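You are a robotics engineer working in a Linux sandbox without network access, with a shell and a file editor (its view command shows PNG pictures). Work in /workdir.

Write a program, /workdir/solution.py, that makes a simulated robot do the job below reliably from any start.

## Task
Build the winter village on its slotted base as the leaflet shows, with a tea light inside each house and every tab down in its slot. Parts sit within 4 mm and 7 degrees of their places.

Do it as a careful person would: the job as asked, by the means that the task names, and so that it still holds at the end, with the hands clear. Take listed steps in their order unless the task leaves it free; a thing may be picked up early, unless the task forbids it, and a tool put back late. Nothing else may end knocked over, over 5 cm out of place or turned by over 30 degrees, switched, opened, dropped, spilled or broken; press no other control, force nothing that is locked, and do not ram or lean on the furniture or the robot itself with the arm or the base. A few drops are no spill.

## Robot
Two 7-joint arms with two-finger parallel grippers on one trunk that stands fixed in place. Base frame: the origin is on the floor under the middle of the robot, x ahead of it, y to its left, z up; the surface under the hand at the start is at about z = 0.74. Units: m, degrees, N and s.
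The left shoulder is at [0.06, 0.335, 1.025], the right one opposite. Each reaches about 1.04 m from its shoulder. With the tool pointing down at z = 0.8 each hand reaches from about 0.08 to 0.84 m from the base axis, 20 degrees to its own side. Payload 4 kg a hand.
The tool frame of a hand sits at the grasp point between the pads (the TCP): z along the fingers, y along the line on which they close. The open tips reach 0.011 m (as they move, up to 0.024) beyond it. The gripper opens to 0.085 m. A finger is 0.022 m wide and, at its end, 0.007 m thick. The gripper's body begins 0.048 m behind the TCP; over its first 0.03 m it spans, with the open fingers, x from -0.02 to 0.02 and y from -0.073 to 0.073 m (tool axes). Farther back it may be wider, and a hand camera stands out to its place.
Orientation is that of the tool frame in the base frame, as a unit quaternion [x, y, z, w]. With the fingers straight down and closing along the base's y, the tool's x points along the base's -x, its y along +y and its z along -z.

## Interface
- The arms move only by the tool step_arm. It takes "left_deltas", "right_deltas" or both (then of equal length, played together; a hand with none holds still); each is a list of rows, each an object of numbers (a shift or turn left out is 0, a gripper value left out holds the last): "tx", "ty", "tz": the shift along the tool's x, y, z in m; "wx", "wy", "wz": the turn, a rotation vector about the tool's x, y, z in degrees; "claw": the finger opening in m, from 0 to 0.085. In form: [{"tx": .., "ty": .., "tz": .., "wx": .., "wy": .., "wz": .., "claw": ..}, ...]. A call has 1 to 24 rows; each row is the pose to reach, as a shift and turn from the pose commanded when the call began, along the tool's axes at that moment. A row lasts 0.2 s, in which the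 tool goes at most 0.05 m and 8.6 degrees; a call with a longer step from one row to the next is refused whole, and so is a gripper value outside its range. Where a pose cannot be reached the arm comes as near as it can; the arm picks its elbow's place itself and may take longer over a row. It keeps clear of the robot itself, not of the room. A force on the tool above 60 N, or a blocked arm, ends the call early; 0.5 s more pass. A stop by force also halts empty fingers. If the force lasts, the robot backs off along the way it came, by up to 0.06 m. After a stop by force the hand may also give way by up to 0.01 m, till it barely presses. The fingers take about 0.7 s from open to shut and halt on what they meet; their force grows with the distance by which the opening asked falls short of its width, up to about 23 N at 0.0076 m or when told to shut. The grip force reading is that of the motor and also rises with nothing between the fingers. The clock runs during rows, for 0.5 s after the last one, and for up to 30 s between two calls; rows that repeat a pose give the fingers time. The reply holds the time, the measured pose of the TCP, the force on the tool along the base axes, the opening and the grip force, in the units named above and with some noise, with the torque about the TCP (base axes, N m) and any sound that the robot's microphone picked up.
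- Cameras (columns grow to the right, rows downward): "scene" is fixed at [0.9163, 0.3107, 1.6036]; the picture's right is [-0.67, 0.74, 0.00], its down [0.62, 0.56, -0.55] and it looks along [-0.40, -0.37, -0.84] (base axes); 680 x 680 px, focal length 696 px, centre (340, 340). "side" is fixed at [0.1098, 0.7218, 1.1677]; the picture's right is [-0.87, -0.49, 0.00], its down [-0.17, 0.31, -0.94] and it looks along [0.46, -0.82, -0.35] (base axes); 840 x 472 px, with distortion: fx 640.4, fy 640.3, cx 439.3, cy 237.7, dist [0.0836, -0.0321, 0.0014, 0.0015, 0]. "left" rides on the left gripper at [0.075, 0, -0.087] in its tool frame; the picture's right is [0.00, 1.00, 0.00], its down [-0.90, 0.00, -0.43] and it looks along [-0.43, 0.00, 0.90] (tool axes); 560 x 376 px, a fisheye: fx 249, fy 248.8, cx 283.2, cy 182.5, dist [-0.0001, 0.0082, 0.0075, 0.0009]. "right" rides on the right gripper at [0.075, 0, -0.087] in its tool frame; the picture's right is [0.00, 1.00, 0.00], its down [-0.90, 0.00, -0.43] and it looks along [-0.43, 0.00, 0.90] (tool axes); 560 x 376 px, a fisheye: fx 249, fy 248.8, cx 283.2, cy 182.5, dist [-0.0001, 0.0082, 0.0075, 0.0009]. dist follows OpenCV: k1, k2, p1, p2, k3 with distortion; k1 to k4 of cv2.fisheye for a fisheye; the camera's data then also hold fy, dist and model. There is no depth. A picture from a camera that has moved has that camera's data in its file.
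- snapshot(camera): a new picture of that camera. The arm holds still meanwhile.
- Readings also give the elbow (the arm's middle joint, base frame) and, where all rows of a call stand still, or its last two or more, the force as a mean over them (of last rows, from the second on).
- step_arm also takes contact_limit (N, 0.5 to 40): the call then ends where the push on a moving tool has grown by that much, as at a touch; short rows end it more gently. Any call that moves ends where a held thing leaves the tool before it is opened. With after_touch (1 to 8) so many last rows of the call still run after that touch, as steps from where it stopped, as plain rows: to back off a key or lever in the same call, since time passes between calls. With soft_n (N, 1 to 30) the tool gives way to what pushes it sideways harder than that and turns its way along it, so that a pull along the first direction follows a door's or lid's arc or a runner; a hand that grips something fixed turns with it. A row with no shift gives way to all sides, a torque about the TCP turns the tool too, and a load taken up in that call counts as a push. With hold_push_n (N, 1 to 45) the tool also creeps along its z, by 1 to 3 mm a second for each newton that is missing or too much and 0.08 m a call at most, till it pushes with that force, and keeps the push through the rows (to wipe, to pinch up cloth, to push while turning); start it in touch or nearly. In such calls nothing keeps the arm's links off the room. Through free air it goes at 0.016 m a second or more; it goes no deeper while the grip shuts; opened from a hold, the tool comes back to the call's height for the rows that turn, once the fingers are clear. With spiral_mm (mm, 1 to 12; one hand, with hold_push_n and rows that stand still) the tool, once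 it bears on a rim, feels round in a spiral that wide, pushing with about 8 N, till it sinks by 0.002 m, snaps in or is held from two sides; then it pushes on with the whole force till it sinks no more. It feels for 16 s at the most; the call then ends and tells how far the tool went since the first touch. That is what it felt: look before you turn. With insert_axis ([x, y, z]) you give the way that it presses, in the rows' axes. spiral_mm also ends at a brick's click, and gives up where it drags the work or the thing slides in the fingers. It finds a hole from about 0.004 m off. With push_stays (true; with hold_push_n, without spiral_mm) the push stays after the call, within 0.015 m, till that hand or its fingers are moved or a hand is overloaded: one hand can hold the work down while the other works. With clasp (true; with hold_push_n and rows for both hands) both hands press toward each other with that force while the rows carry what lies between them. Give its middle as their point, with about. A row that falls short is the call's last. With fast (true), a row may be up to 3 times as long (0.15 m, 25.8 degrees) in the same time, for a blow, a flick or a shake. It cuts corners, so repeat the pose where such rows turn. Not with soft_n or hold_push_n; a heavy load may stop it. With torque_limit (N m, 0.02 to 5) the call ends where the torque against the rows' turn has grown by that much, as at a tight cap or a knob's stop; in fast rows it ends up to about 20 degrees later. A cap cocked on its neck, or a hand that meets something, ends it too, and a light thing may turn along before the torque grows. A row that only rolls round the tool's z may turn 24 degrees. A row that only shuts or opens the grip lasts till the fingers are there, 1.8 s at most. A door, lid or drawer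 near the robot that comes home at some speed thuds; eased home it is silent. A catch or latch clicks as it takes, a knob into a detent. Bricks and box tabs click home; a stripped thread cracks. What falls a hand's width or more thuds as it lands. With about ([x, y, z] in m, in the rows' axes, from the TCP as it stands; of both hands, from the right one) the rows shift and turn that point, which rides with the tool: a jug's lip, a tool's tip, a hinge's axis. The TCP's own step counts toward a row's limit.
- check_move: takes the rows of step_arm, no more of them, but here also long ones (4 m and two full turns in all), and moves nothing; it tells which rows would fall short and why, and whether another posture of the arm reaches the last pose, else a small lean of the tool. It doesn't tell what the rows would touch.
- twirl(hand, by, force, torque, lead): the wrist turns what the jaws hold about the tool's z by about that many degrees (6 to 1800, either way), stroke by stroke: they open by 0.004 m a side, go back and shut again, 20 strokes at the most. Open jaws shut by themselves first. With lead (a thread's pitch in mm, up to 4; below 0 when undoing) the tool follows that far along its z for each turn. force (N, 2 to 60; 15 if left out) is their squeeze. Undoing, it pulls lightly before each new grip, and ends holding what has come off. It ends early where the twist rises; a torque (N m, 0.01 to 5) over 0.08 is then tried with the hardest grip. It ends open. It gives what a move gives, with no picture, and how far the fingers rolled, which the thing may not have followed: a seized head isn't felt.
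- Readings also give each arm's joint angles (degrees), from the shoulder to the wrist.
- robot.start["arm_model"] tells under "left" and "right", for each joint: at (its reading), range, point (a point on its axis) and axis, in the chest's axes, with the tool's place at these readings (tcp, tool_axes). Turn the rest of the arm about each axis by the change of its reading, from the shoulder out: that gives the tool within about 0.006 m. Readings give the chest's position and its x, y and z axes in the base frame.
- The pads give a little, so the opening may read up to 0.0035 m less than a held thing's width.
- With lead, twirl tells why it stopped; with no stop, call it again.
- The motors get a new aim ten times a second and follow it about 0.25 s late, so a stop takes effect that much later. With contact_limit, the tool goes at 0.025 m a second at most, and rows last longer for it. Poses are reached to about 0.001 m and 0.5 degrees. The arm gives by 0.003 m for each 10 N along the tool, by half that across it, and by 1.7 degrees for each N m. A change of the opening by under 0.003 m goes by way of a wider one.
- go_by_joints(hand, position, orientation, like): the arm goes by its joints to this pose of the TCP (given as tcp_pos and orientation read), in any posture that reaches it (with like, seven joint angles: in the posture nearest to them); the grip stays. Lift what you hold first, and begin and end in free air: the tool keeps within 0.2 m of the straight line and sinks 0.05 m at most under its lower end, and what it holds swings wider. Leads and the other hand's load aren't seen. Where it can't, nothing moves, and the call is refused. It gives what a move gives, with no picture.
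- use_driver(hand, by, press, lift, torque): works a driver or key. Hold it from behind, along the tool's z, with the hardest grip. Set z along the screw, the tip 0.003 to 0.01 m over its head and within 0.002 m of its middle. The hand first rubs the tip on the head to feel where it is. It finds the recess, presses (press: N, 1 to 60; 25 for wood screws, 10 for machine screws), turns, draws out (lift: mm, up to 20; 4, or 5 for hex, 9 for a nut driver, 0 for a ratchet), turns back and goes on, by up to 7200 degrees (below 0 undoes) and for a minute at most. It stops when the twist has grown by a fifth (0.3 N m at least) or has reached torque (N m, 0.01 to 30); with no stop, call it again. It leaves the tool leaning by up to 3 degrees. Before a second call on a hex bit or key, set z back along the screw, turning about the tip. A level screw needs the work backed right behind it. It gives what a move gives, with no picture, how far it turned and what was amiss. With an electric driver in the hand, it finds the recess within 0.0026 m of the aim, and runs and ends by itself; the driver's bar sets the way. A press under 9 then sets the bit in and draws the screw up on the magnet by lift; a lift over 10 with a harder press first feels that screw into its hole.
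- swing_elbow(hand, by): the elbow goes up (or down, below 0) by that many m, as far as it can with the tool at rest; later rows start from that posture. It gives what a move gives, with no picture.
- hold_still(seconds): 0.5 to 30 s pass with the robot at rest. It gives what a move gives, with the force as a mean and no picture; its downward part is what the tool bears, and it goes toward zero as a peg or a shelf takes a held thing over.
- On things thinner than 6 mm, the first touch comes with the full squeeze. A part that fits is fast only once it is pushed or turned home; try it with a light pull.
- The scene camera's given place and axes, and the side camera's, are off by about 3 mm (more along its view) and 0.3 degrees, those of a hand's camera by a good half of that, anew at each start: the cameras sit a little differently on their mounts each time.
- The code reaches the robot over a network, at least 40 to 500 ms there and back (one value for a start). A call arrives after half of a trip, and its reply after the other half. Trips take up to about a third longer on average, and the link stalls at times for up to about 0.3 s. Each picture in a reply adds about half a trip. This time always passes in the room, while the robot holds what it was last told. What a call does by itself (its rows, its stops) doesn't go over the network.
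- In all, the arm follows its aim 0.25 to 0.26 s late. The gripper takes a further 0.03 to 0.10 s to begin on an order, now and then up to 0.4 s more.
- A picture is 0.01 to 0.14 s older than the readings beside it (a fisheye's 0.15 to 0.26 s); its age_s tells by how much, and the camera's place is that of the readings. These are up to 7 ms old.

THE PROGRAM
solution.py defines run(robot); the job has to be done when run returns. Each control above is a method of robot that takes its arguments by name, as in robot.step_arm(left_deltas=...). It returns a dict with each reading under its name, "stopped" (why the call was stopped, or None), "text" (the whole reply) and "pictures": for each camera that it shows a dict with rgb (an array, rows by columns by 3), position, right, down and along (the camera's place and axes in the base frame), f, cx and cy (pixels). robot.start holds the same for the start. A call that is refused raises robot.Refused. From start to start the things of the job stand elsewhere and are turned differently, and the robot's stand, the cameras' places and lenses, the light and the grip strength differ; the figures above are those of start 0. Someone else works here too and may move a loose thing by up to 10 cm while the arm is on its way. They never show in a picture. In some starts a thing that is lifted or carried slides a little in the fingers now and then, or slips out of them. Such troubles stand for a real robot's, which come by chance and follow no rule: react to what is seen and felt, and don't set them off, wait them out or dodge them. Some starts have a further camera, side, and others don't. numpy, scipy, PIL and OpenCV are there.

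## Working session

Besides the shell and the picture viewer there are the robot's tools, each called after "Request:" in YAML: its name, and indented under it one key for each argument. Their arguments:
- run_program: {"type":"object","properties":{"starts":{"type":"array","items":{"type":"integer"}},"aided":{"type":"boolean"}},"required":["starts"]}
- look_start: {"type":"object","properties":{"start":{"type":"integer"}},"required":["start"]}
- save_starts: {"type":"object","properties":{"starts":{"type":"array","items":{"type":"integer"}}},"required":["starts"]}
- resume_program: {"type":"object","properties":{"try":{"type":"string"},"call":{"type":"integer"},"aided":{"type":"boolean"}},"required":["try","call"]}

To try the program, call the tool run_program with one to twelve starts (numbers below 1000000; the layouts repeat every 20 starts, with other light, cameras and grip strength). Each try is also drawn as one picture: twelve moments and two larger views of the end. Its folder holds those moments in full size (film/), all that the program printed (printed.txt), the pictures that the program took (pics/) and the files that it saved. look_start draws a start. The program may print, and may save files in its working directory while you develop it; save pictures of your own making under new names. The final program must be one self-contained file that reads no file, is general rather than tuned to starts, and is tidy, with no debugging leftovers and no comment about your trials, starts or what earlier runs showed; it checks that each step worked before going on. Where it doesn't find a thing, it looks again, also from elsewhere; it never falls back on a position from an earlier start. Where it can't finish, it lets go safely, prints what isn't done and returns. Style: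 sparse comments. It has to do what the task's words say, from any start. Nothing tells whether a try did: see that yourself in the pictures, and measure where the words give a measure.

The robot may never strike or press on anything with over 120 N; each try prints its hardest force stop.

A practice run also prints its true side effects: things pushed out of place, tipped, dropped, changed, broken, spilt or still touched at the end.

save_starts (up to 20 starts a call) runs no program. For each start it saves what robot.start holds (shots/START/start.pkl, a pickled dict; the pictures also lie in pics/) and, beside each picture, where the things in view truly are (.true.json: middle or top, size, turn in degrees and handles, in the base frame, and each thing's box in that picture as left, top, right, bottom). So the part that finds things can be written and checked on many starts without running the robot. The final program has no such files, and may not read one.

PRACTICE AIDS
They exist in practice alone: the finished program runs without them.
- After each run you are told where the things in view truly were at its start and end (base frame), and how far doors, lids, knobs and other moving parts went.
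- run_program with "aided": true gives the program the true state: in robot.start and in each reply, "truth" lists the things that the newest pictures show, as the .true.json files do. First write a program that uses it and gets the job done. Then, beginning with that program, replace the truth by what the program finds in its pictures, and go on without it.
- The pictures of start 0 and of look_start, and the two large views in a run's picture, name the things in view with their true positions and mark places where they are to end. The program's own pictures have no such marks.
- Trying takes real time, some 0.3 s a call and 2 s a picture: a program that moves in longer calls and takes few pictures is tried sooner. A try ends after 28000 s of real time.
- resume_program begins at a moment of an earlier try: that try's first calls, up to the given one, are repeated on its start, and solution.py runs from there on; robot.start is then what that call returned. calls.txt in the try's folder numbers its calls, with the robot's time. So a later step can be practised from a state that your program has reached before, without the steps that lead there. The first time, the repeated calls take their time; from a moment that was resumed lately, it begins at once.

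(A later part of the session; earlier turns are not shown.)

```bash
cd /workdir; cat src/c_arm.py src/e_job.py | head -c 29000
```

```text
# ---------------------------------------------------------------- moving

UPPER_ARM, FOREARM = 0.421, 0.314


def tool_pose(x, y, z, yaw, tilt_x=0.0, tilt_y=0.0):
    return shift(x, y, z) @ turn(tilt_x, tilt_y) @ turn(z=yaw) @ turn(y=180)


def eased(rows):
    """Fractions of a move that would take so many rows at full speed, starting and ending gently."""
    for n in range(1, 1000):
        speeds = np.minimum(np.minimum(np.arange(1, n + 1), np.arange(n, 0, -1) - 0.6) / 3, 1)
        if speeds.sum() >= rows:
            return speeds.cumsum() / speeds.sum()


class Hand:
    def __init__(self, robot, name, readings):
        self.robot, self.name, self.readings = robot, name, readings
        self.side = 1 if name == "left" else -1
        self.shoulder = np.add(readings["chest position"], robot.start["arm_model"][name]["point"][1])
        self.aim, self.mount = self.pose, np.eye(4)
        self.part = self.hold = self.mate = None
        self.width, self.failed = 0.0, []

    @property
    def pose(self):
        pose = shift(*self.readings[f"{self.name}_tcp_pos"])
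        pose[:3, :3] = Rotation.from_quat(self.readings[f"{self.name}_orientation"]).as_matrix()
        return pose

    @property
    def opening(self):
        return float(np.clip(self.readings[f"{self.name}_opening"], 0, 0.085))

    @property
    def force(self):
        return self.readings[f"{self.name}_contact_force"]

    @property
    def body(self):
        return Body(gripper_shape(round(self.opening / MM)), self.pose)

    @property
    def grip(self):
        return Grip(inverse(self.hold), self.width)

    @contextmanager
    def attempt(self, pose):
        """Makes the hand shy of a pose at which it runs into trouble."""
        try:
            yield
        except Trouble:
            self.failed.append(pose)
            raise

    def state(self, pose):
        """The arguments of tool_pose, with the yaw unwound into this wrist's range."""
        x, up = pose[:3, 0], -pose[:3, 2]
        level = x[:2] - up[:2] * x[2] / (1 + up[2] + 1e-9)
        yaw = np.degrees(np.arctan2(-level[1], -level[0]))
        tilt = unit(np.array([-up[1], up[0]])) * angle_between(up, UP)
        return np.array([*pose[:3, 3], self.side * ((self.side * yaw + 20) % 360 - 20), *tilt])

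    def strain(self, pose, height=0.0):
        """How awkward a pose is for the arm, also when raised to a height; infinite if out of reach."""
        wrist = pose[:3, 3] - 0.31 * pose[:3, 2] - self.shoulder
        spans = length(np.array([wrist, wrist + UP * max(height - pose[2, 3], 0)]))
        stretch, tilt = abs(spans - 0.492).max(), angle_between(pose[:3, 2], -UP)
        failures = sum(abs(pose - failed).max() < 0.3 and length((pose - failed)[:3, 3]) < 0.04
                       for failed in self.failed)
        if stretch > 0.23 or tilt > 95 or wrist[0] < 0.05 or failures > 2:
            return np.inf
        # The wrist's bend and roll follow from the forearm's direction, with the elbow up and a little out.
        along, share = wrist / spans[0], (spans[0] ** 2 + FOREARM ** 2 - UPPER_ARM ** 2) / (2 * spans[0] * FOREARM)
        elbow = unit(unit(UP - along * along[2]) + 0.27 * self.side * np.array([-along[1], along[0], 0]))
        x, y, z = (along * share - elbow * np.sqrt(1 - share ** 2)) @ pose[:3, :3]
        roll = abs(np.degrees(np.arctan2(y, x)))
        if roll > 140 - 0.6 * tilt or not -0.2 < z < 0.92:
            return np.inf
        return max(stretch - 0.19, 0) * 40 + (roll / 105) ** 2 + tilt / 20 + failures ** 2

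    def rows(self, poses, claw=None):
        rows = []
        for step in inverse(self.aim) @ np.array(poses):
            row = dict(zip(("tx", "ty", "tz", "wx", "wy", "wz"), np.r_[step[:3, 3], rotvec(step)].tolist()))
            rows.append(row if claw is None else dict(row, claw=float(min(claw, 0.085))))
        return {f"{self.name}_deltas": rows}

    def path(self, waypoints, step, angle=8.0, spacing=eased):
        legs, start = [], self.state(self.aim)
        for end in map(self.state, waypoints):
            change = end - start
            rows = max(length(change[:3]) / step, (abs(change[3]) + length(change[4:])) / angle)
            if rows > 0.002:
                legs.append([tool_pose(*(start + change * share)) for share in spacing(rows)])
            start = end
        return legs

    def can_follow(self, *waypoints):
        legs = self.path(waypoints, 0.5, 100, lambda rows: np.linspace(0, 1, int(rows) + 2)[1:])
        try:
            reply = self.robot.check_move(**self.rows(sum(legs, [self.aim])))
        except self.robot.Refused:
            return False
        return not any("fall short" in key for key in reply)

    def take(self, reply):
        self.readings.update(reply)
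        stopped = reply["stopped"] or ""
        if stopped or any("out of reach" in key for key in reply):
            self.aim = self.pose
        self.check_load()
        self.mate.check_load()
        return stopped

    def check_load(self):
        if self.part:
            self.part.pose = self.pose @ self.hold
            if self.opening < min(self.width - 0.0015, 0.7 * self.width):
                part, self.part = self.part, None
                raise Trouble(f"the {part.kind.name} slipped out of the fingers")

    def play(self, poses, claw=None, **options):
        """One call of step_arm; returns why it was stopped, if it was."""
        rows, self.aim = self.rows(poses, claw), poses[-1]
        return self.take(self.robot.step_arm(**rows, **options))

    def move(self, *waypoints, step=0.045, claw=None, rest=1):
        calls = [[]]
        for leg in self.path(waypoints, step) + [[waypoints[-1]] * rest]:
            if len(calls[-1]) + len(leg) > 24 >= len(leg):
                calls.append([])
            for pose in leg:
                if len(calls[-1]) == 24:
                    calls.append([])
                calls[-1].append(pose)
        for poses in calls:
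            stopped = self.play(poses, claw)
            if stopped or length((self.pose - poses[-1])[:3, 3]) > 0.02 or self.aim is not poses[-1]:
                self.aim = self.pose
                raise Trouble(f"the {self.name} arm did not get there: {stopped or 'out of reach'}")

    def swing(self, pose):
        """Goes by the joints, if possible into a posture with the elbow up and out."""
        goal = dict(hand=self.name, position=pose[:3, 3].tolist(),
                    orientation=Rotation.from_matrix(pose[:3, :3]).as_quat().tolist())
        for posture in dict(like=[-25.0, 20.0, -35.0, 90.0, 12.0, 78.0, 160 - self.side * self.state(pose)[3]]), {}:
            with suppress(self.robot.Refused):
                reply, self.aim = self.robot.go_by_joints(**goal, **posture), pose
                if not self.take(reply):
                    return
        raise Trouble(f"the {self.name} arm finds no way to where it is needed")

    def settle(self, target, point, tolerance=0.0004):
        """Trims the pose until a point that rides with the tool is where the target has it."""
        for _ in range(4):
            error = apply(target, point) - apply(self.pose, point)
            if length(error[:2]) < tolerance and abs(error[2]) < 2 * tolerance:
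                return
            self.play([shift(*0.8 * error) @ self.aim] * 2)

    def feel(self, way, limit, step=0.002):
        """Goes along a way until the push has grown by limit; tells whether it did."""
        count = int(np.ceil(length(way) / step))
        poses = [shift(*(way * (k + 1) / count)) @ self.aim for k in range(count)]
        return any(self.play(poses[k:k + 24], contact_limit=limit) for k in range(0, count, 24))

    def wiggle(self, centre):
        """Presses down while circling round a pose, giving way to any push from the side."""
        give = 0.25 * np.clip(self.force[:2], -4, 4)
        ways = np.vstack([circle(0.7, corners=6), circle(1.3, corners=8), np.zeros((2, 2))]) + give
        self.play([shift(*way * MM) @ centre for way in ways], hold_push_n=8)
        self.aim = self.pose

    def spiral(self, centre):
        self.play([centre])
        self.play([self.aim] * 10, hold_push_n=9, spiral_mm=3, insert_axis=(-UP @ self.aim[:3, :3]).tolist())
        self.aim = self.pose

    def grasp(self, part, grip):
        self.play([self.aim] * 2, claw=0)
        if abs(self.opening - grip.width) > min(0.004, 0.6 * grip.width):
            raise Trouble(f"the fingers did not close on the {part.kind.name}")
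        # The pads centre and square the part; only its offset in their plane remains.
        pads = shift(z=0.015)
        offset = inverse(self.pose @ pads) @ part.pose @ grip.pose @ pads
        self.hold = pads @ shift(offset[0, 3], 0, offset[2, 3]) @ turn(y=rotvec(offset)[1]) @ inverse(grip.pose @ pads)
        self.part, self.width = part, grip.width

    def release(self):
        self.part = None
        self.play([self.aim] * 2, claw=self.opening + 0.008)


# ---------------------------------------------------------------- gripping

class Grip:
    """A pose of the tool on a part. Flush finger tips may touch what the part lies on."""

    def __init__(self, pose, width, cost=0.0, flush=False):
        self.pose, self.width, self.cost, self.flush = pose, width, cost, flush


def grip_at(tips, width, *details):
    return Grip(tips @ turn(y=180) @ shift(z=-tip_reach(width)), width, *details)


@lru_cache(maxsize=None)
def top_grips(kind):
    """The grips from above by which a part can be set in its place."""
    grips, leans = [], range(-42, 43, 7)
    if kind.form == "card":
        pad = ground_grid(np.arange(-10, 11, 2), np.arange(1, 30, 2), 0).reshape(-1, 3)[:, [0, 2, 1]] * MM
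        for offset, depth, lean in product(range(-16, 17, 4), (40, 25, 20, 15, 11), leans):
            tips = shift(offset * MM, 0, kind.height - depth * MM) @ turn(y=lean)
            area = 4 * (outline_distance(kind.outline, apply(tips, pad)[:, ::2] / MM) < 0).sum()
            if area > 70:
                cost = abs(lean) / 14 + abs(offset) / 16 + max(300 / area, 1) + abs(1 - 25 / depth) - 1
                grips += [grip_at(tips @ turn(z=yaw), 0.003, cost) for yaw in (0, 180)]
    elif kind.form == "roof":
        for yaw, depth, lean in product(range(0, 360, 90), (14, 11), leans):
            tips = shift(z=kind.height - depth * MM) @ turn(z=yaw) @ turn(y=lean)
            grips.append(grip_at(tips, 0.014, abs(lean) / 14 + (14 - depth) / 4 + 0.3 * (yaw % 180 == 0)))
    else:
        for yaw, height, lean in product(range(0, 360, 15), (7.5, 10), leans):
            tips = shift(z=height * MM) @ turn(z=yaw) @ turn(y=lean) @ shift(x=-8 * MM * np.sin(np.radians(lean)))
            grips.append(grip_at(tips, 0.036, abs(lean) / 10 + (height - 7.5) / 3))
    return grips


def pinches(kind, frame, depths):
    """Grips from all round the y of a frame that meet the part on opposite sides."""
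    for angle in range(0, 360, 18):
        approach = shift(*kind.middle) @ frame @ turn(y=angle)
        points = apply(inverse(approach), kind.shape.rims) / MM
        for offset in range(-42, 43, 7):
            core, pad, around = (points[abs(points[:, 0] - offset) < half] for half in (8, 11, 13))
            if not len(core) or np.ptp(around[:, 1]) > min(np.ptp(core[:, 1]) + 1, 74):
                continue
            low, high = pad[:, 1].min(), pad[:, 1].max()
            sides = [pad[abs(pad[:, 1] - y) < 0.4, ::2] for y in (low, high)]
            for depth in depths:
                tip = min(side[:, 1].max() for side in sides) - depth
                a, b = (side[side[:, 1] > tip] for side in sides)
                skew = length(a[:, None] - b).min() / (high - low)
                if skew < 0.12:
                    patch = max(length(np.ptp(side, axis=0)) for side in (a, b))
                    cost = 6 / depth + 6 / (patch + 1) + length(a.mean(0) + b.mean(0)) / 50 + 20 * skew
                    tips = approach @ shift(offset * MM, (low + high) / 2 * MM, tip * MM)
                    yield from (grip_at(tips @ turn(z=yaw), (high - low) * MM, cost, depth < 4) for yaw in (0, 180))


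@lru_cache(maxsize=None)
def other_grips(kind):
    """Grips for taking a part up however it lies, to be passed to the other hand."""
    if kind.form == "card":
        ways = [(np.eye(4), (12, 18))] + [(turn(y=yaw) @ turn(z=90), (3, 6, 11)) for yaw in range(0, 180, 10)]
    elif kind.form == "roof":
        ways = [(turn(z=yaw), (8, 14, 22)) for yaw in (0, 90)]
    else:
        ways = [(turn(z=yaw), (7, 12)) for yaw in np.arange(0, 180, 22.5)]
    return [grip for way in ways for grip in pinches(kind, *way) if kind.form == "card" or grip.width > 0.01]


# ---------------------------------------------------------------- planning

def cheapest(options, limit=np.inf):
    return [option[1:] for option in sorted(options, key=lambda option: option[0]) if option[0] < limit]


class Planner:
    """Finds the grips and hand-overs that bring a part to its place."""

    def __init__(self, bench, part, place):
        self.bench, self.part, self.finals = bench, part, {}
        self.others, self.high = bench.bodies(part) + [bench.table, bench.leaflet], bench.ceiling() + 0.02
        self.goals = [bench.base.pose @ place @ turn(z=yaw) for yaw in range(0, 360, part.kind.period)]

    def room_for(self, pose, grip, rooms=(0.017, 0.009), margin=0.0025):
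        """The first of the rooms by which the fingers can open round the part without touching anything."""
        tool = pose @ grip.pose @ shift(z=-0.0038 * grip.flush)
        back = tool @ shift(z=-0.025)
        for room in rooms[-1:] if grip.flush else rooms:
            shut, wide = (gripper_shape(round(min(width, 0.085) / MM)) for width in (grip.width, grip.width + room))
            way = [Body(wide, tool), Body(shut, tool), Body(wide, tool @ shift(z=-0.012)), Body(wide, back),
                   Body(shut, shift(z=0.02) @ tool), Body(wide, shift(z=0.03) @ back)]
            if all(body.clear_of(self.others, margin) for body in way):
                if way[0].clear_of([Body(self.part.shape, pose)], 0.001):
                    return room
        return None

    def deliveries(self, offers, margin=0.0018):
        """Of the offers (cost, hand, grip), those that can set the part in its place, the least awkward first."""
        options = [(cost + hand.strain(goal @ grip.pose, self.high + grip.pose[2, 3]), hand, grip, goal)
                   for cost, hand, grip in offers if cost < np.inf for goal in self.goals]
        return ((hand, grip, goal) for hand, grip, goal in cheapest(options, 11)
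                if self.room_for(goal, grip, [0.008], margin))

    def goal_for(self, hand, grip):
        by_edges = self.part.kind.form == "card" and grip.width > 0.01
        return None if by_edges else next((goal for _, _, goal in self.deliveries([(0, hand, grip)], 0.001)), None)

    def meeting(self, giver, held, grip):
        """The pose of the part in which the other hand can take it by a grip, if there is one."""
        a, b = held.pose[:3, 2], grip.pose[:3, 2]
        bodies = [Body(gripper_shape(round(g.width / MM) + room), g.pose) for room in (0, 11) for g in (held, grip)]
        if angle_between(a, b) < 65 or not all(body.clear_of(bodies[1::2], 0.005) for body in bodies[::2]):
            return None
        frame = np.eye(4)
        frame[:3, :3] = Rotation.align_vectors([(0, -giver.side, 0), -UP], [a - b, a + b + 0.01])[0].as_matrix()
        frame = frame @ shift(*-(held.pose + grip.pose)[:3, 3] / 2)
        poses = [shift(0.42, 0, self.high + 0.12) @ turn(y=pitch) @ frame for pitch in range(0, 360, 20)]
        options = cheapest((giver.strain(p @ held.pose) + giver.mate.strain(p @ grip.pose), p) for p in poses)
        return options[0][0] if options else None

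    def relay(self, giver, held, twice=False):
        """How the other hand takes the part over, to set it in its place or else to pass it back."""
        taker, kind = giver.mate, self.part.kind
        if taker not in self.finals:
            offers = [(grip.cost, taker, grip) for grip in top_grips(kind)]
            self.finals[taker] = dict.fromkeys(grip for _, grip, _ in islice(self.deliveries(offers), 120))
        for grip in sorted(other_grips(kind), key=lambda grip: grip.cost)[:200] if twice else self.finals[taker]:
            pose = self.meeting(giver, held, grip)
            if pose is not None and (not twice or self.relay(taker, grip)):
                return grip, pose
        return None

    def offers(self, grips):
        part = self.part
        rise = self.high - part.skin[:, 2].min()
        tools = [(grip, part.pose @ grip.pose) for grip in grips]
        return [(grip.cost + hand.strain(tool, tool[2, 3] + rise) - 4 * hand.side * part.centre[1], hand, grip)
                for grip, tool in tools if tool[2, 2] < -0.35 for hand in self.bench.hands]

    def pickup(self):
        """The hand, the grip and the fingers' room for taking the part up, if it can be."""
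        grips = top_grips(self.part.kind)
        for hand, grip, _ in self.deliveries(self.offers(grips)):
            if room := self.room_for(self.part.pose, grip):
                return hand, grip, room
        options = cheapest(self.offers(grips + other_grips(self.part.kind)))
        options = ((hand, grip, self.room_for(self.part.pose, grip)) for hand, grip in options)
        options = list(islice((option for option in options if option[2]), 40))
        for twice, (hand, grip, room) in product((False, True), options):
            if self.goal_for(hand, grip) is not None or self.relay(hand, grip, twice):
                return hand, grip, room
        return None


# ---------------------------------------------------------------- the job

class Builder(Bench):
    def close_on(self, hand, part, grip):
        """From just short of a grip, feels forward and shuts the fingers."""
        tool = part.pose @ grip.pose
        hand.settle(tool @ shift(z=-APPROACH), (APPROACH + 0.024) * UP, 0.0008)
        if hand.feel((APPROACH - 0.002 * grip.flush) * tool[:3, 2], 5, 0.004):
            raise Trouble(f"the fingers met something on the way to the {part.kind.name}")
        if grip.flush:
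            hand.feel(0.009 * tool[:3, 2], 2.5, 0.001)
        hand.grasp(part, grip)

    def way_out(self, hand):
        """A first move after which the held part can rise without catching under another."""
        def snags(way):
            stages = [way / 2] + [way + rise * UP for rise in np.arange(0, 0.07, 0.008)]
            return any(not Body(body.shape, shift(*stage) @ body.pose).clear_of(others, -0.001)
                       for stage in stages for body in (hand.part, hand.body))
        others, ways = self.bodies(hand.part, self.base, self.mat), [0.015 * UP]
        if hand.part.clear_of([self.base, self.mat], -0.003):
            ways += [*lifted(np.vstack([circle(0.012, corners=8), circle(0.025, corners=8)]), 0.012)]
        return next((way for way in ways if not snags(way)), ways[0])

    def lift_out(self, hand):
        start, name = hand.aim, hand.part.kind.name
        hand.move(shift(*self.way_out(hand)) @ start, step=0.008, rest=3)
        if hand.force[2] < -3:
            hand.move(start, step=0.008)
            hand.release()
            raise Trouble(f"the {name} is stuck")

    def fetch(self, kind, place):
        target = (self.base.pose @ place)[:3, 3]
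        for part in sorted(self.spares(kind), key=lambda part: (self.racked(part), length(part.centre - target))):
            plan = Planner(self, part, place).pickup()
            self.moving = part = self.locate(plan[0] if plan else self.hand_near(part.centre), part)
            if plan := Planner(self, part, place).pickup():
                hand, grip, room = plan
                with hand.attempt(part.pose @ grip.pose):
                    self.go(hand, part.pose @ grip.pose @ shift(z=-APPROACH), grip.width + room)
                    self.close_on(hand, part, grip)
                    return self.lift_out(hand)
        raise Trouble(f"no hand can take the {kind.name}" if self.spares(kind) else f"no {kind.name} is to be seen")

    def inspect(self, hand):
        """Shows the held part to the other hand, to learn just how it sits in the fingers."""
        part, watcher = hand.part, hand.mate
        sight = np.array([0, 0.19 * watcher.side, 0.11])
        yaws = {"light": [135], "roof": [180], "card": [180, 135, 225]}[part.kind.form]
        stations = [shift(z=0.02) @ self.raised(hand, self.over_mat(hand, -0.08, 0.02, 0, yaw)) for yaw in yaws]
        self.go(hand, max(stations, key=lambda station: abs((station @ hand.hold)[:3, 1] @ sight)))
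        post = tool_pose(0, 0, 0, 90 * watcher.side, -58 * watcher.side) @ CAMERA
        self.travel(watcher, placed_at(post, part.centre + sight) @ inverse(CAMERA), 0.085)
        views = [self.look(watcher), self.look(hand)]
        tips = hand.pose @ shift(z=0.015)
        slides = twist(list(product(range(-9, 10, 2), [0], range(-6, 15, 2), [0], range(-20, 21, 4), [0])))
        poses = tips @ slides @ inverse(tips) @ part.pose
        poses = [refine(part.shape, pose, views, [hand.body], [0.5, 0.1, 0.5, 0.03, 0.5, 0.03], inverse(pose) @ tips)
                 for pose in (part.pose, poses[likeness(part.shape, poses, views, every=2).argmax()])]
        fits = [(likeness(part.shape, pose[None], views, [hand.body])[0] - doubt, pose)
                for pose, doubt in zip(poses, (0, 0.04))]
        if max(score for score, _ in fits) < LIKE + 0.05:
            for pose in poses_around(part.kind, part.centre, part.kind.middle, views):
                turned = fit(part.kind, pose, views, [hand.body])
                fits.append((turned.score - 0.15, turned.pose))
        part.score, part.pose = max(fits, key=lambda option: option[0])
        hand.hold = inverse(hand.pose) @ part.pose
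        if part.score < FAINT:
            self.put_down(hand)
            raise Trouble(f"the {part.kind.name} is not seen in the fingers")

    def hand_over(self, giver, grip, meeting):
        part, taker = giver.part, giver.mate
        with giver.attempt(meeting @ giver.grip.pose):
            self.go(giver, meeting @ giver.grip.pose)
            tool = part.pose @ grip.pose
            self.travel(taker, tool @ shift(z=-0.1), grip.width + 0.014)
            taker.move(tool @ shift(z=-APPROACH), step=0.02, rest=2)
            self.close_on(taker, part, grip)
        self.let_go(giver)

    def seat(self, hand, place):
        part, entry = hand.part, hand.part.kind.entry + 0.002

        def target(height, aside=0.0):
            return self.base.pose @ place @ shift(0, aside, height) @ hand.grip.pose

        def proud():
            return (hand.pose - target(0))[2, 3]
        aside = next((way for way in (0, 0.003, -0.003)
                      if Body(part.shape, target(entry + 0.003, way) @ hand.hold).clear_of(self.bodies(part), 0.002)), 0)
        self.go(hand, target(entry + 0.018, aside))
        if hand.feel(-0.015 * UP, 4, 0.004):
            raise Trouble(f"the {part.kind.name} met something over its place")
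        hand.move(target(entry + 0.003, aside), rest=2)
        self.find_base_again([self.look(hand)])
        hand.move(target(entry), step=0.003)
        hand.settle(target(entry), hand.hold[:3, 3])
        for remedy in hand.wiggle, hand.spiral if hand.failed else hand.wiggle:
            hand.feel(-UP * (proud() + 0.006), 6)
            if proud() > 0.002:
                remedy(target(proud()))
            if proud() < 0.002:
                return
        hand.move(target(entry + 0.003), step=0.005)
        raise Trouble(f"the {part.kind.name} did not go down into its place")

    def let_go(self, hand):
        hand.release()
        back = hand.aim @ shift(z=-0.08 if hand.mate.part else -0.025)
        hand.move(back, self.raised(hand, back), step=0.02)

    def put_down(self, hand):
        """Sets what a hand holds on the freest spot of the mat."""
        taken = apply(inverse(self.mat.pose), np.vstack([body.skin for body in self.bodies(hand.part)]))
        taken = taken[taken[:, 2] > (2 - BASE_HEIGHT) * MM, :2]
        spots = [((x, y * hand.side), self.raised(hand, self.over_mat(hand, x, y, 0, 150)))
                 for x, y in product(np.arange(-0.16, 0.05, 0.02), np.arange(-0.1, 0.33, 0.02))]
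        self.go(hand, max(spots, key=lambda spot: length(taken - spot[0]).min() - 0.01 * hand.strain(spot[1]))[1])
        hand.feel(UP * (TABLE_TOP - hand.part.skin[:, 2].min()), 3, 0.005)
        self.let_go(hand)

    def deliver(self, place):
        part = self.holder.part
        for _ in range(4):
            hand = self.holder
            self.inspect(hand)
            planner = Planner(self, part, place)
            goal = planner.goal_for(hand, hand.grip)
            if goal is not None:
                with hand.attempt(goal @ hand.grip.pose):
                    self.seat(hand, inverse(self.base.pose) @ goal)
                self.let_go(hand)
                return self.confirm(hand, part, place)
            relay = planner.relay(hand, hand.grip) or planner.relay(hand, hand.grip, True)
            if not relay:
                break
            self.hand_over(hand, *relay)
        self.put_down(self.holder)
        raise Trouble(f"the {part.kind.name} had to be put down")

    def confirm(self, hand, part, place):
        part.place = place
        self.moving = part = self.locate(hand, part)
        if not self.fills(part, place):
            raise Trouble(f"the {part.kind.name} does not sit in its place")
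        self.moving, part.place, part.pose = None, place, self.base.pose @ place

    def recover(self):
        for hand in self.hands:
            if not hand.part:
                with suppress(Trouble):
                    self.let_go(hand)
        if self.moving in self.parts and not self.holder:
            self.forget(self.moving)

    def install(self, kind, place):
        if kind in self.missing() and not self.holder:
            self.seek(kind)
        for part in self.spares(kind):
            if self.fills(part, place) and not self.holder:
                return self.confirm(self.hand_near(part.centre), part, place)
        if not self.holder:
            self.fetch(kind, place)
        self.deliver(place)

    def persist(self, kind, place):
        """Tries a step a few times; tells whether it got done."""
        for hand in self.hands:
            hand.failed.clear()
        for _ in range(TRIES):
            try:
                self.install(kind, place)
                return True
            except Trouble as trouble:
                print(f"Setback: {trouble}.")
                self.recover()
        if self.holder:
            self.put_down(self.holder)
            self.recover()
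        return False

    def enclosed(self, part):
        roofs = [roof for roof in self.parts if roof.kind.form == "roof" and roof is not part]
        return part.kind.form == "light" or any(length((roof.centre - part.centre)[:2]) < 0.032 for roof in roofs)

    def review(self):
        """Checks once more, from the top down, the parts that a later step could have shifted."""
        views = [self.look_from(hand, self.over_mat(hand, *station), 0.085) for hand in self.hands
                 for station in ((-0.11, 0.16, 0.15, 90), (0.02, 0.24, 0.15, 90, -20))]
        self.find_base_again(views)
        for part in sorted(self.parts, key=lambda part: -part.centre[2]):
            if part.place is not None and not self.enclosed(part):
                if self.update(part, views) < LIKE - 0.1 or not self.fills(part, part.place):
                    with suppress(Trouble):
                        self.confirm(self.hand_near(part.centre), part, part.place)

    def build(self):
        self.take_stock()
        for _ in range(ROUNDS):
            for step in self.open_steps():
                if not self.persist(*step):
                    break
            self.review()
            if not self.open_steps():
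                return

    def stand_back(self):
        if self.holder:
            with suppress(Trouble):
                self.put_down(self.holder)
        for hand in self.hands:
            with suppress(Trouble):
                self.travel(hand, self.rest_pose(hand))


def run(robot):
    builder = Builder(robot)
    try:
        builder.build()
    except (Trouble, robot.Refused) as trouble:
        print(f"Stopping: {trouble}.")
    builder.stand_back()
    undone = [kind.name for kind, _ in builder.open_steps()]
    print(f"Not in place: {', '.join(undone)}." if undone else "The village is built.")
```

```bash
cd /workdir; for r in 0 2 4 7 8 9 10 11; do echo == $r; ./lg 017_start$r 'SETUP|LOST|NOGRIP|ERR' 6 150; done; cat runs/017_start*/log.txt | grep TEST | awk '{for(i=1;i<=NF;i++) if($i=="TEST") print $(i+2),$(i+3)}' | sort | uniq -c
```

```text
== 0
[202] ERR the right arm did not get there: stopped in row 9 (right hand): the held thing left the tool; the commanded pose is now the measured one
[421] ERR the right arm did not get there: stopped in row 10 (right hand): the held thing left the tool; the commanded pose is now the measured one
[879] LOST fence
[890] LOST fence
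[901] LOST fence
[912] LOST fence
== 2
[202] ERR the right arm did not get there: stopped in row 12 (right hand): the held thing left the tool; the commanded pose is now the measured one
[1045] NOGRIP tall fir crown
== 4
== 7
[765] LOST bear
[774] LOST bear
[784] LOST bear
[791] LOST bear
[799] LOST bear
[808] LOST bear
== 8
[366] LOST short fir foot
[375] LOST short fir foot
[384] LOST short fir foot
[391] LOST short fir foot
[398] LOST short fir foot
[405] LOST short fir foot
== 9
[508] LOST tall fir crown
== 10
[153] SETUP the right arm did not get there: out of reach
[198] SETUP the right arm did not get there: out of reach
== 11
[163] SETUP the left arm did not get there: out of reach
[203] SETUP the left arm did not get there: out of reach
      7 A close
      1 A lift
     21 A ok
      2 A swing
      3 B close
      6 B lift
     21 B ok
     10 C close
      1 C lift
     29 C ok
      1 C swing
```

```bash
cd /workdir; cat runs/017_start*/log.txt | grep TEST | sed 's/TEST //' | sort -k2,2 -k6,6n | cut -c1-175
```

```text
[621] bear B ok w 20.0 c 4.1 n 317 tilt 3 tip 750.7 True [ 0.1 -0.4  1. ] [(21.6, 1.9, 0.5), (20.1, 2.5, 16.4), (20.1, 16.4)] 
[773] bear B close w 27.0 c 3.3 n 396 tilt 5 tip 749.8 True [ 0.3 -0.2  0.2] [(29.0, 1.3, 1.1), (24.0, 5.0, 3.5)] 
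[814] bear B ok w 36.0 c 3.2 n 416 tilt 5 tip 749.8 True [ 1.  -0.6  2.8] [(38.2, 1.7, 0.4), (35.8, 2.7, 14.1), (35.8, 14.6)] 
[858] bear A ok w 36.0 c 3.2 n 437 tilt 4 tip 750.6 True [-0.5 -0.7  1.7] [(36.0, 3.6, 36.7), (36.0, 37.2)] 
[661] bear C ok w 37.0 c 3.0 n 338 tilt 4 tip 748.5 True [-0.3 -0.3  3.7] [(39.5, 2.0, 0.9), (36.9, 3.2, 10.2), (36.9, 3.4, 33.8), (36.9, 33.8)] 
[704] bear C ok w 37.0 c 3.0 n 359 tilt 5 tip 750.7 True [-1.   0.2  2.3] [(39.1, 1.6, 0.0), (36.7, 4.0, 10.7), (36.7, 3.5, 34.7), (36.7, 35.3)] 
[937] bear A ok w 37.0 c 3.0 n 475 tilt 4 tip 750.5 True [ 0.1 -1.1  1.8] [(36.9, 4.0, 36.7), (36.9, 37.1)] 
[981] bear A ok w 37.0 c 3.0 n 496 tilt 5 tip 749.8 True [0.2 0.2 3. ] [(36.3, 4.4, 36.6), (36.3, 36.5)] 
[745] bear C ok w 54.9 c 3.6 n 379 tilt 10 tip 750.8 True [-1.3  0.7  3.3] [(57.0, 3.5, 1.7), (55.3, 4.4, 14.4), (54.8, 4.5, 34.7), (54.8, 34.8)] 
[581] bear C ok w 58.6 c 3.2 n 296 tilt 3 tip 750.0 True [-0.8 -0.7  2. ] [(61.5, 2.4, 1.5), (58.9, 4.9, 14.4), (58.2, 5.4, 34.8), (58.2, 34.5)] 
[747] bear C swing w 58.6 c 3.2 n 334 tilt 1 tip 748.7 True [ 0.5 -0.1  2.3] [(60.4, 2.1, 0.8), (58.7, 4.0, 23.5), (58.7, 3.9, 42.0)] 
[900] bear A ok w 58.6 c 3.2 n 457 tilt 3 tip 749.8 True [-0.4  0.5  1.9] [(58.8, 5.6, 36.2), (58.8, 36.1)] 
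[258] fence A ok w 38.0 c 2.4 n 102 tilt 0 tip 747.8 True [ 0.2 -0.6  1.5] [(38.8, 3.2, 27.7), (38.8, 27.5)] 
[288] fence C ok w 38.0 c 2.4 n 125 tilt 1 tip 748.2 True [-1.1  0.3  0.7] [(40.8, 2.1, 0.9), (38.7, 3.4, 11.1), (38.7, 3.4, 23.4), (38.7, 23.5)] 
[323] fence C close w 38.0 c 2.4 n 144 tilt 1 tip 748.5 True [0.3 0.4 0.4] [(40.4, 1.6, 0.6), (36.4, 6.7, 7.0), (28.5, -0.6, 0.1)] 
[398] fence B ok w 38.0 c 2.4 n 162 tilt 1 tip 748.4 True [0.5 0.8 1.1] [(40.5, 2.7, 0.4), (38.7, 2.9, 13.3), (38.7, 13.3)] 
[832] fence C ok w 38.0 c 3.2 n 400 tilt 2 tip 748.8 True [0.6 0.8 1.2] [(40.3, 2.2, 1.8), (38.9, 2.5, 11.2), (38.9, 2.9, 22.1), (38.9, 21.7)] 
[476] fence B lift w 38.6 c 4.0 n 220 tilt 1 tip 748.4 True [-0.7  0.   0.5] [(41.0, 2.3, 0.0), (38.4, 3.7, 9.0)] 
[355] fence A ok w 40.0 c 3.4 n 143 tilt 0 tip 747.7 True [ 0.9 -0.4  1.7] [(39.9, 5.9, 27.2), (39.9, 27.5)] 
[569] fence A ok w 40.0 c 3.4 n 261 tilt 1 tip 747.9 True [ 0.1 -0.7  1.2] [(40.0, 3.6, 24.5), (40.0, 24.6)] 
[617] fence B ok w 40.0 c 3.4 n 283 tilt 0 tip 747.9 True [-0.1 -0.2  0.7] [(42.5, 2.5, 0.5), (39.9, 3.4, 10.4), (39.9, 10.2)] 
[862] fence C close w 40.0 c 3.4 n 417 tilt 2 tip 748.3 True [-0.1 -0.   2.8] [(42.5, 2.5, 0.8), (35.8, 4.0, 2.3), (31.7, 6.9, 2.5)] 
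[215] fence C ok w 52.0 c 2.4 n 84 tilt 1 tip 748.1 True [0.6 0.1 2.2] [(54.9, 4.6, 1.5), (52.0, 5.9, 11.3), (52.0, 3.8, 26.6), (52.0, 26.3)] 
[310] fence C ok w 52.0 c 2.4 n 124 tilt 1 tip 748.0 True [-0.5  0.3  2.3] [(54.8, 2.9, 0.7), (52.0, 4.3, 11.5), (52.0, 4.8, 27.5), (52.0, 26.1)] 
[496] fence C ok w 52.0 c 2.4 n 204 tilt 1 tip 747.9 True [0.2 1.2 2.3] [(54.8, 3.4, 0.9), (51.9, 3.8, 10.7), (51.9, 5.7, 26.4), (51.9, 26.2)] 
[521] fence B ok w 52.0 c 2.4 n 240 tilt 1 tip 748.2 True [ 0.2 -0.1  1.4] [(54.4, 2.4, 0.9), (51.8, 4.5, 10.4), (51.8, 10.0)] 
[545] fence C ok w 52.0 c 2.4 n 225 tilt 0 tip 748.2 True [ 0.3 -0.2  1.8] [(54.3, 2.0, 0.6), (52.0, 5.6, 9.6), (52.0, 4.8, 26.5), (52.0, 26.5)] 
[693] fence C ok w 52.0 c 2.4 n 289 tilt 0 tip 747.7 True [-0.2 -0.7  2.1] [(54.7, 3.6, 1.6), (52.2, 6.1, 12.6), (52.2, 4.4, 26.5), (52.2, 26.6)] 
[241] fence B ok w 55.3 c 2.9 n 103 tilt 0 tip 747.7 True [-0.  -0.3  1.8] [(57.8, 2.7, 1.4), (55.9, 5.0, 13.2), (55.9, 12.5)] 
[360] fence B lift w 55.3 c 2.9 n 162 tilt 2 tip 748.8 True [0.4 0.2 1. ] [(58.4, 3.0, 1.4), (53.9, 7.0, 6.4)] 
[399] fence B ok w 55.3 c 2.9 n 181 tilt 1 tip 748.1 True [0.1 0.4 1.6] [(57.9, 3.2, 2.0), (56.1, 3.9, 11.8), (56.1, 11.9)] 
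[444] fence B ok w 55.3 c 2.9 n 202 tilt 1 tip 747.9 True [-0.2 -0.5  1.5] [(58.2, 3.2, 1.6), (56.1, 6.0, 13.5), (56.1, 13.1)] 
[592] fence C ok w 55.3 c 2.9 n 245 tilt 1 tip 748.0 True [0.5 0.7 2.4] [(58.0, 3.3, 1.8), (55.8, 4.7, 15.0), (55.8, 4.0, 26.7), (55.8, 26.6)] 
[644] fence C ok w 55.3 c 2.9 n 268 tilt 1 tip 748.4 True [0.3 0.4 2.1] [(57.9, 3.2, 1.6), (56.2, 3.1, 11.8), (56.2, 4.7, 26.7), (56.2, 26.6)] 
[677] fence B close w 55.3 c 2.9 n 325 tilt 1 tip 751.9 True [-0.5  0.6 -1.5] [(57.3, 0.8, 0.0), (52.2, 3.4, 0.9)] 
[784] fence A close w 55.3 c 2.9 n 378 tilt 1 tip 748.7 True [0.4 0.4 2.1] [(0.0, 15.3, 13.4)] 
[443] fence B ok w 56.4 c 4.2 n 181 tilt 1 tip 748.3 True [-0.  -0.8  2.3] [(59.6, 3.6, 1.7), (56.9, 4.9, 10.6), (56.9, 10.1)] 
[649] fence C ok w 56.4 c 4.2 n 310 tilt 2 tip 748.4 True [0.5 0.1 2.9] [(59.2, 5.1, 2.5), (56.8, 4.9, 9.0), (56.8, 6.0, 21.9), (56.8, 21.4)] 
[711] fence A close w 56.4 c 4.2 n 342 tilt 2 tip 748.7 True [0.1 0.3 2.5] [(3.4, 17.4, 0.1)] 
[749] fence C close w 56.4 c 4.2 n 361 tilt 2 tip 748.6 True [-0.2 -1.4  2.7] [(59.7, 1.9, 1.5), (55.3, 6.8, 7.0), (49.6, 10.2, 4.9)] 
[206] short_fir_crown A ok w 29.0 c 3.6 n 82 tilt 1 tip 748.1 True [ 0.9 -0.3  1.4] [(28.8, 2.9, 44.8), (28.8, 44.6)] truth-est [ 0.14  0.27 -1.07] tilt 90/90
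[438] short_fir_crown C ok w 29.0 c 3.6 n 189 tilt 0 tip 747.9 True [-0.1 -0.   1.4] [(31.5, 0.8, 1.3), (28.7, 3.6, 20.6), (28.7, 3.0, 43.2), (28.7, 43.2)] truth-est [ 0.04 -0
[390] short_fir_crown C ok w 37.1 c 5.9 n 167 tilt 1 tip 748.0 True [0.2 1.1 1.9] [(39.5, 2.1, 1.1), (37.4, 3.1, 19.9), (37.4, 2.6, 43.1), (37.4, 43.0)] truth-est [ 0.2   0.38
[486] short_fir_crown C ok w 45.0 c 3.5 n 212 tilt 0 tip 748.0 True [-0.5  0.1  1.9] [(47.6, 2.8, 0.7), (44.8, 5.3, 22.7), (44.8, 5.0, 42.9), (44.8, 44.0)] truth-est [ 0.18 -0
[525] short_fir_crown B ok w 45.0 c 3.5 n 231 tilt 1 tip 748.2 True [0.5 0.4 1.9] [(47.6, 2.8, 1.1), (45.2, 4.7, 21.8), (45.2, 20.8)] truth-est [-0.15  0.   -1.19] tilt 90/89
[624] short_fir_crown C ok w 45.0 c 3.5 n 274 tilt 1 tip 748.0 True [-0.  -0.3  2. ] [(47.3, 2.8, 1.1), (44.7, 4.9, 20.8), (44.7, 4.1, 43.1), (44.7, 43.4)] truth-est [ 0.21  0
[664] short_fir_crown B ok w 45.0 c 3.5 n 293 tilt 1 tip 748.0 True [0.4 0.1 1.9] [(47.6, 2.0, 1.6), (45.3, 5.0, 21.2), (45.3, 21.3)] truth-est [ 0.49 -0.03 -0.99] tilt 90/89
[297] short_fir_crown C ok w 64.0 c 3.4 n 125 tilt 1 tip 748.2 True [0.  0.  3.1] [(66.8, 3.5, 1.6), (64.1, 4.1, 25.4), (64.1, 4.1, 43.7), (64.1, 43.3)] truth-est [-0.1   0.44
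[578] short_fir_crown C ok w 64.0 c 3.4 n 253 tilt 0 tip 748.1 True [ 0.1 -0.4  2.8] [(66.2, 3.8, 0.6), (63.8, 6.7, 25.1), (63.8, 7.3, 43.6), (63.8, 43.8)] truth-est [ 0.23  0
[248] short_fir_crown B ok w 67.7 c 4.1 n 102 tilt 1 tip 747.9 True [-1.  -1.   3.2] [(69.6, 4.0, 0.8), (68.3, 7.6, 22.7), (68.3, 23.0)] truth-est [ 0.21 -0.65 -0.8 ] tilt 90/
[344] short_fir_crown A swing w 67.7 c 4.1 n 146 tilt 1 tip 748.1 True [0.2 0.6 3.3] [(68.0, 4.8, 43.4)] truth-est [ 0.1   0.49 -1.08] tilt 90/89
[837] short_fir_foot A ok w 28.0 c 4.2 n 350 tilt 1 tip 748.0 True [-0.4 -1.4  1.2] [(27.8, 2.9, 27.8), (27.8, 27.8)] truth-est [-0.38  0.52 -0.74] tilt 90/90
[1114] short_fir_foot B ok w 29.0 c 4.1 n 466 tilt 1 tip 748.0 True [-1.  -0.1  1.4] [(31.7, 1.6, 0.8), (28.6, 3.2, 9.2), (28.6, 8.9)] truth-est [-0.28 -0.31 -0.75] tilt 90/89
[1013] short_fir_foot A ok w 36.9 c 3.9 n 424 tilt 0 tip 748.0 True [0.3 1.1 1.4] [(36.2, 4.2, 25.8), (36.2, 25.7)] truth-est [ 0.16  0.35 -0.5 ] tilt 90/90
[194] short_fir_foot C ok w 36.9 c 3.9 n 85 tilt 0 tip 747.8 True [-0.1 -0.1  1.3] [(39.7, 3.2, 0.9), (36.6, 3.2, 14.1), (36.6, 2.8, 35.1), (36.6, 35.0)] truth-est [-0.44 -0.0
[235] short_fir_foot B ok w 36.9 c 3.9 n 105 tilt 1 tip 748.1 True [0.3 0.3 1. ] [(39.6, 1.9, 1.6), (36.7, 4.1, 11.9), (36.7, 11.8)] truth-est [-0.33  0.23 -0.37] tilt 90/90
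[275] short_fir_foot A ok w 36.9 c 3.9 n 124 tilt 0 tip 747.8 True [-0.3 -0.4  1.2] [(36.5, 1.8, 36.0), (36.5, 36.6)] truth-est [-0.27 -0.46 -0.35] tilt 90/90
[786] short_fir_foot C ok w 36.9 c 3.9 n 329 tilt 0 tip 748.1 True [-1.1 -0.9  1. ] [(39.5, 3.1, 1.2), (36.9, 4.7, 9.3), (36.9, 3.2, 26.7), (36.9, 25.8)] truth-est [-0.21 -0.2
[312] short_fir_foot C ok w 37.8 c 3.5 n 144 tilt 0 tip 748.1 True [ 0.6 -0.5  1.1] [(40.2, 1.8, 0.0), (37.6, 3.1, 14.1), (37.6, 3.6, 35.2), (37.6, 35.6)] truth-est [ 0.14 -0.
[964] short_fir_foot A ok w 37.8 c 3.5 n 404 tilt 1 tip 748.0 True [1.2 0.1 1.4] [(37.8, 3.7, 28.2), (37.8, 28.2)] truth-est [-0.27  0.46 -0.62] tilt 90/90
[1063] short_fir_foot B ok w 45.0 c 2.9 n 444 tilt 1 tip 747.9 True [ 0.2 -1.1  1.9] [(47.9, 3.1, 1.4), (45.2, 6.4, 11.7), (45.2, 11.2)] truth-est [ 0.23 -0.44 -0.71] tilt 90/
[1244] short_fir_foot C lift w 45.0 c 3.3 n 524 tilt 18 tip 751.6 True [-0.8  1.1  1.2] [(47.8, 3.1, 2.1), (44.9, 5.9, 10.4), (44.9, 5.8, 26.1)] truth-est [-0.47  0.5  -0.75] 
[918] short_fir_foot A ok w 45.0 c 2.9 n 385 tilt 0 tip 747.9 True [-0.7 -0.4  1.7] [(45.3, 4.3, 27.1), (45.3, 27.4)] truth-est [-0.33 -0.14 -0.44] tilt 90/90
[1162] short_fir_foot A ok w 60.9 c 2.5 n 486 tilt 1 tip 747.9 True [ 0.9 -0.1  2.7] [(60.5, 7.9, 27.8), (60.5, 27.7)] truth-est [-0.45  0.13 -0.69] tilt 90/90
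[1206] short_fir_foot A ok w 60.9 c 2.6 n 505 tilt 17 tip 751.0 True [-0.5 -0.5  3. ] [(60.9, 7.3, 28.0), (60.9, 28.2)] truth-est [-0.67  0.33 -0.66] tilt 90/90
[352] short_fir_foot A swing w 60.9 c 2.4 n 164 tilt 1 tip 748.5 True [ 0.1 -0.1  2.2] [(61.1, 4.7, 36.6)] truth-est [-0.35 -0.17 -0.58] tilt 90/89
[875] short_fir_foot A lift w 62.5 c 3.5 n 367 tilt 1 tip 747.9 True [0.2 0.  2.8] [(59.6, 11.2, 25.2)] truth-est [-0.27 -0.21 -0.65] tilt 90/90
[483] tall_fir_crown B ok w 19.6 c 4.1 n 244 tilt 3 tip 750.9 True [ 0.7 -0.1  2.1] [(21.4, 1.3, 0.4), (20.1, 3.6, 17.7), (20.1, 17.8)] truth-est [ 0.38  0.18 -1.02] tilt 88/8
[604] tall_fir_crown B close w 19.6 c 4.1 n 310 tilt 1 tip 750.4 True [-0.7 -0.8 -1.5] [(21.3, 0.8, 0.1), (15.2, 0.8, 0.1)] truth-est [ 0.47  0.29 -0.89] tilt 90/90
[798] tall_fir_crown B ok w 20.3 c 5.5 n 365 tilt 13 tip 764.2 True [-0.7 -0.2  1.8] [(22.1, 2.3, 0.1), (20.5, 3.1, 8.5), (20.5, 8.5)] truth-est [-0.7  -0.53  0.37] tilt 78/77
[900] tall_fir_crown B ok w 20.3 c 5.5 n 409 tilt 12 tip 762.0 True [0.  0.9 2.5] [(22.4, 2.6, 1.2), (20.5, 3.8, 9.2), (20.5, 9.1)] truth-est [-0.08 -0.05  0.05] tilt 78/78
[1031] tall_fir_crown A ok w 34.9 c 3.3 n 465 tilt 12 tip 752.2 False [ 1.2 -0.2  6.2] [(34.9, 4.4, 24.5), (34.9, 24.4)] truth-est [-0.3  -0.52  0.41] tilt 79/78
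[279] tall_fir_crown C close w 34.9 c 4.3 n 135 tilt 1 tip 748.4 True [-1.  -0.1  1.3] [(36.8, 1.9, 0.6), (31.3, 3.9, 2.0), (26.9, 4.2, 1.9)] truth-est [ 0.04  0.26 -0.98] til
[394] tall_fir_crown C ok w 35.6 c 3.7 n 197 tilt 1 tip 747.8 True [-0.6  0.5  1.8] [(37.5, 1.1, 0.3), (35.8, 3.1, 14.6), (35.8, 3.0, 34.8), (35.8, 34.6)] truth-est [ 0.35 -0.
[427] tall_fir_crown B lift w 35.6 c 3.7 n 215 tilt 2 tip 748.4 True [-0.9  1.4  1.7] [(37.5, 3.8, 1.6), (33.2, 6.3, 5.7)] truth-est [-0.37 -0.53 -1.37] tilt 90/90
[467] tall_fir_crown C ok w 35.6 c 3.7 n 235 tilt 1 tip 748.5 True [-0.1 -0.4  1.3] [(38.6, 3.5, 1.0), (35.8, 3.6, 12.0), (35.8, 2.3, 34.7), (35.8, 34.7)] truth-est [ 0.38 -0.
[495] tall_fir_crown A close w 35.6 c 3.7 n 251 tilt 0 tip 748.0 True [1.2 0.2 1.6] [(0.0, 5.6, 26.8)] truth-est [-0.55  0.1  -0.81] tilt 90/90
[705] tall_fir_crown B ok w 35.6 c 2.7 n 323 tilt 15 tip 753.2 False [-0.6  0.2  6.1] [(37.2, 0.0, 0.0), (35.2, 0.8, 7.8), (35.2, 7.7)] truth-est [ 0.09 -0.75  0.67] tilt 75/7
[719] tall_fir_crown C close w 35.6 c 3.7 n 369 tilt 1 tip 748.5 True [0.8 0.  1.2] [(37.1, 3.1, 0.0), (32.7, 7.5, 5.6), (27.7, 10.7, 3.8)] truth-est [-0.43  0.61 -0.92] tilt 
[324] tall_fir_crown C ok w 46.4 c 4.2 n 158 tilt 1 tip 748.5 True [1.1 0.4 1.6] [(49.0, 2.5, 1.3), (46.3, 5.3, 14.2), (46.3, 5.4, 34.8), (46.3, 34.9)] truth-est [-0.22  0.25 
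[688] tall_fir_crown B ok w 46.4 c 4.2 n 352 tilt 2 tip 748.6 True [-0.8  0.2  1.7] [(49.0, 2.5, 1.8), (46.1, 4.9, 13.5), (46.1, 13.4)] truth-est [0.46 0.33 0.17] tilt 88/88
[751] tall_fir_crown A ok w 46.4 c 4.2 n 345 tilt 12 tip 750.7 True [-0.7  0.6  3.6] [(46.4, 5.5, 25.0), (46.4, 24.8)] truth-est [-0.38  0.07 -0.37] tilt 78/78
[851] tall_fir_crown B ok w 46.4 c 4.2 n 388 tilt 12 tip 750.0 True [0.4 0.4 3.6] [(48.7, 2.5, 0.8), (46.4, 4.5, 7.2), (46.4, 7.4)] truth-est [-0.14 -0.14  1.07] tilt 78/78
[985] tall_fir_crown A ok w 46.4 c 4.2 n 446 tilt 12 tip 750.3 True [-0.4  0.3  3.9] [(46.6, 4.4, 24.9), (46.6, 23.7)] truth-est [-0.13 -0.1   0.76] tilt 78/78
[943] tall_fir_crown A ok w 52.6 c 7.0 n 427 tilt 4 tip 750.1 True [ 0.3 -0.6  2. ] [(52.1, 4.4, 25.0), (52.1, 24.9)] truth-est [-0.49 -0.42 -0.22] tilt 91/91
[191] tall_fir_crown A ok w 57.1 c 3.7 n 86 tilt 0 tip 747.9 True [-0.1  0.7  2.5] [(57.0, 7.3, 36.8), (57.0, 35.8)] truth-est [-0.58 -0.39 -0.63] tilt 90/90
[219] tall_fir_crown A close w 57.1 c 3.7 n 102 tilt 1 tip 748.7 True [1.2 1.4 2.2] [(0.3, 14.9, 26.8)] truth-est [ 0.15 -0.47 -1.05] tilt 90/90
[249] tall_fir_crown A close w 57.1 c 3.7 n 118 tilt 1 tip 748.6 True [0.1 1.1 2.2] [(18.7, 5.2, 4.4)] truth-est [ 0.37 -0.3  -1.13] tilt 90/90
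[355] tall_fir_crown B lift w 57.1 c 3.7 n 176 tilt 2 tip 748.9 True [ 0.9 -0.6  2.1] [(59.5, 3.2, 1.4), (55.0, 5.0, 4.2)] truth-est [-0.69 -0.28 -1.35] tilt 90/90
[517] tall_fir_crown C close w 57.1 c 3.7 n 262 tilt 1 tip 748.6 True [-0.   0.2  2.2] [(60.0, 3.1, 1.5), (54.7, 6.5, 6.8), (49.5, 9.4, 5.1)] truth-est [-0.26  0.15 -1.04] til
[548] tall_fir_crown C close w 57.1 c 3.7 n 279 tilt 1 tip 748.5 True [-0.2  0.5  2.1] [(59.7, 2.9, 0.8), (54.3, 8.5, 7.7), (49.7, 8.9, 5.4)] truth-est [-0.48 -0.02 -1.14] til
[576] tall_fir_crown C close w 57.1 c 3.7 n 295 tilt 2 tip 749.3 True [0.5 0.  1.6] [(59.7, 3.5, 1.4), (53.5, 7.0, 3.1), (49.2, 9.9, 4.3)] truth-est [-0.13  0.1  -1.11] tilt 9
[649] tall_fir_crown C ok w 57.1 c 3.7 n 332 tilt 1 tip 748.4 True [0.4 0.4 2.1] [(59.5, 3.5, 1.6), (56.5, 4.6, 10.9), (56.5, 5.6, 35.1), (56.5, 35.6)] truth-est [ 0.18  0.52 
[320] tall_fir_foot C ok w 28.0 c 4.2 n 141 tilt 1 tip 748.1 True [-0.7  0.1  1.3] [(30.7, 1.5, 0.0), (28.1, 2.4, 8.8), (28.1, 2.5, 21.6), (28.1, 21.6)] truth-est [ 0.72 -0.25
[271] tall_fir_foot A ok w 35.6 c 4.3 n 117 tilt 1 tip 748.2 True [-0.9  0.   1.5] [(35.5, 2.0, 22.8), (35.5, 23.0)] truth-est [ 0.27  0.   -0.93] tilt 90/90
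[381] tall_fir_foot A close w 35.6 c 4.3 n 174 tilt 1 tip 748.2 True [-0.5  0.9  1.9] [(0.0, 6.9, 13.4)] truth-est [ 0.13  0.42 -1.18] tilt 90/90
[229] tall_fir_foot A close w 47.0 c 2.9 n 99 tilt 1 tip 748.3 True [-0.3  1.   2. ] [(0.1, 9.5, 13.2)] truth-est [-0.09 -0.48 -1.05] tilt 90/90
[462] tall_fir_foot C ok w 54.0 c 4.6 n 214 tilt 1 tip 748.0 True [-0.1  0.   2.4] [(57.1, 3.0, 2.0), (54.3, 3.6, 10.2), (54.3, 2.9, 21.8), (54.3, 22.3)] truth-est [-0.04  0.5
[494] tall_fir_foot B lift w 54.0 c 4.6 n 232 tilt 2 tip 748.6 True [-0.4 -0.8  2.2] [(57.2, 2.6, 1.9), (52.6, 5.4, 4.8)] truth-est [ 0.51 -0.43 -1.34] tilt 90/90
[347] tall_fir_foot C close w 57.2 c 3.1 n 157 tilt 1 tip 748.3 True [ 0.3 -0.3  2.6] [(60.2, 2.8, 1.8), (54.9, 4.9, 5.1), (50.4, 6.8, 4.9)] truth-est [ 0.4  -0.4  -1.09] tilt
[522] tall_fir_foot C close w 57.2 c 3.2 n 249 tilt 1 tip 748.6 True [0.5 0.6 2.3] [(60.0, 3.0, 2.2), (55.1, 5.3, 5.6), (48.0, 0.1, 0.2)] truth-est [-0.21  0.15 -1.04] tilt 90
[562] tall_fir_foot B lift w 57.2 c 3.2 n 269 tilt 1 tip 748.3 True [-0.1 -0.3  2.6] [(60.2, 2.6, 1.8), (57.4, 3.9, 9.0)] truth-est [ 0.44  0.44 -1.3 ] tilt 90/89
```

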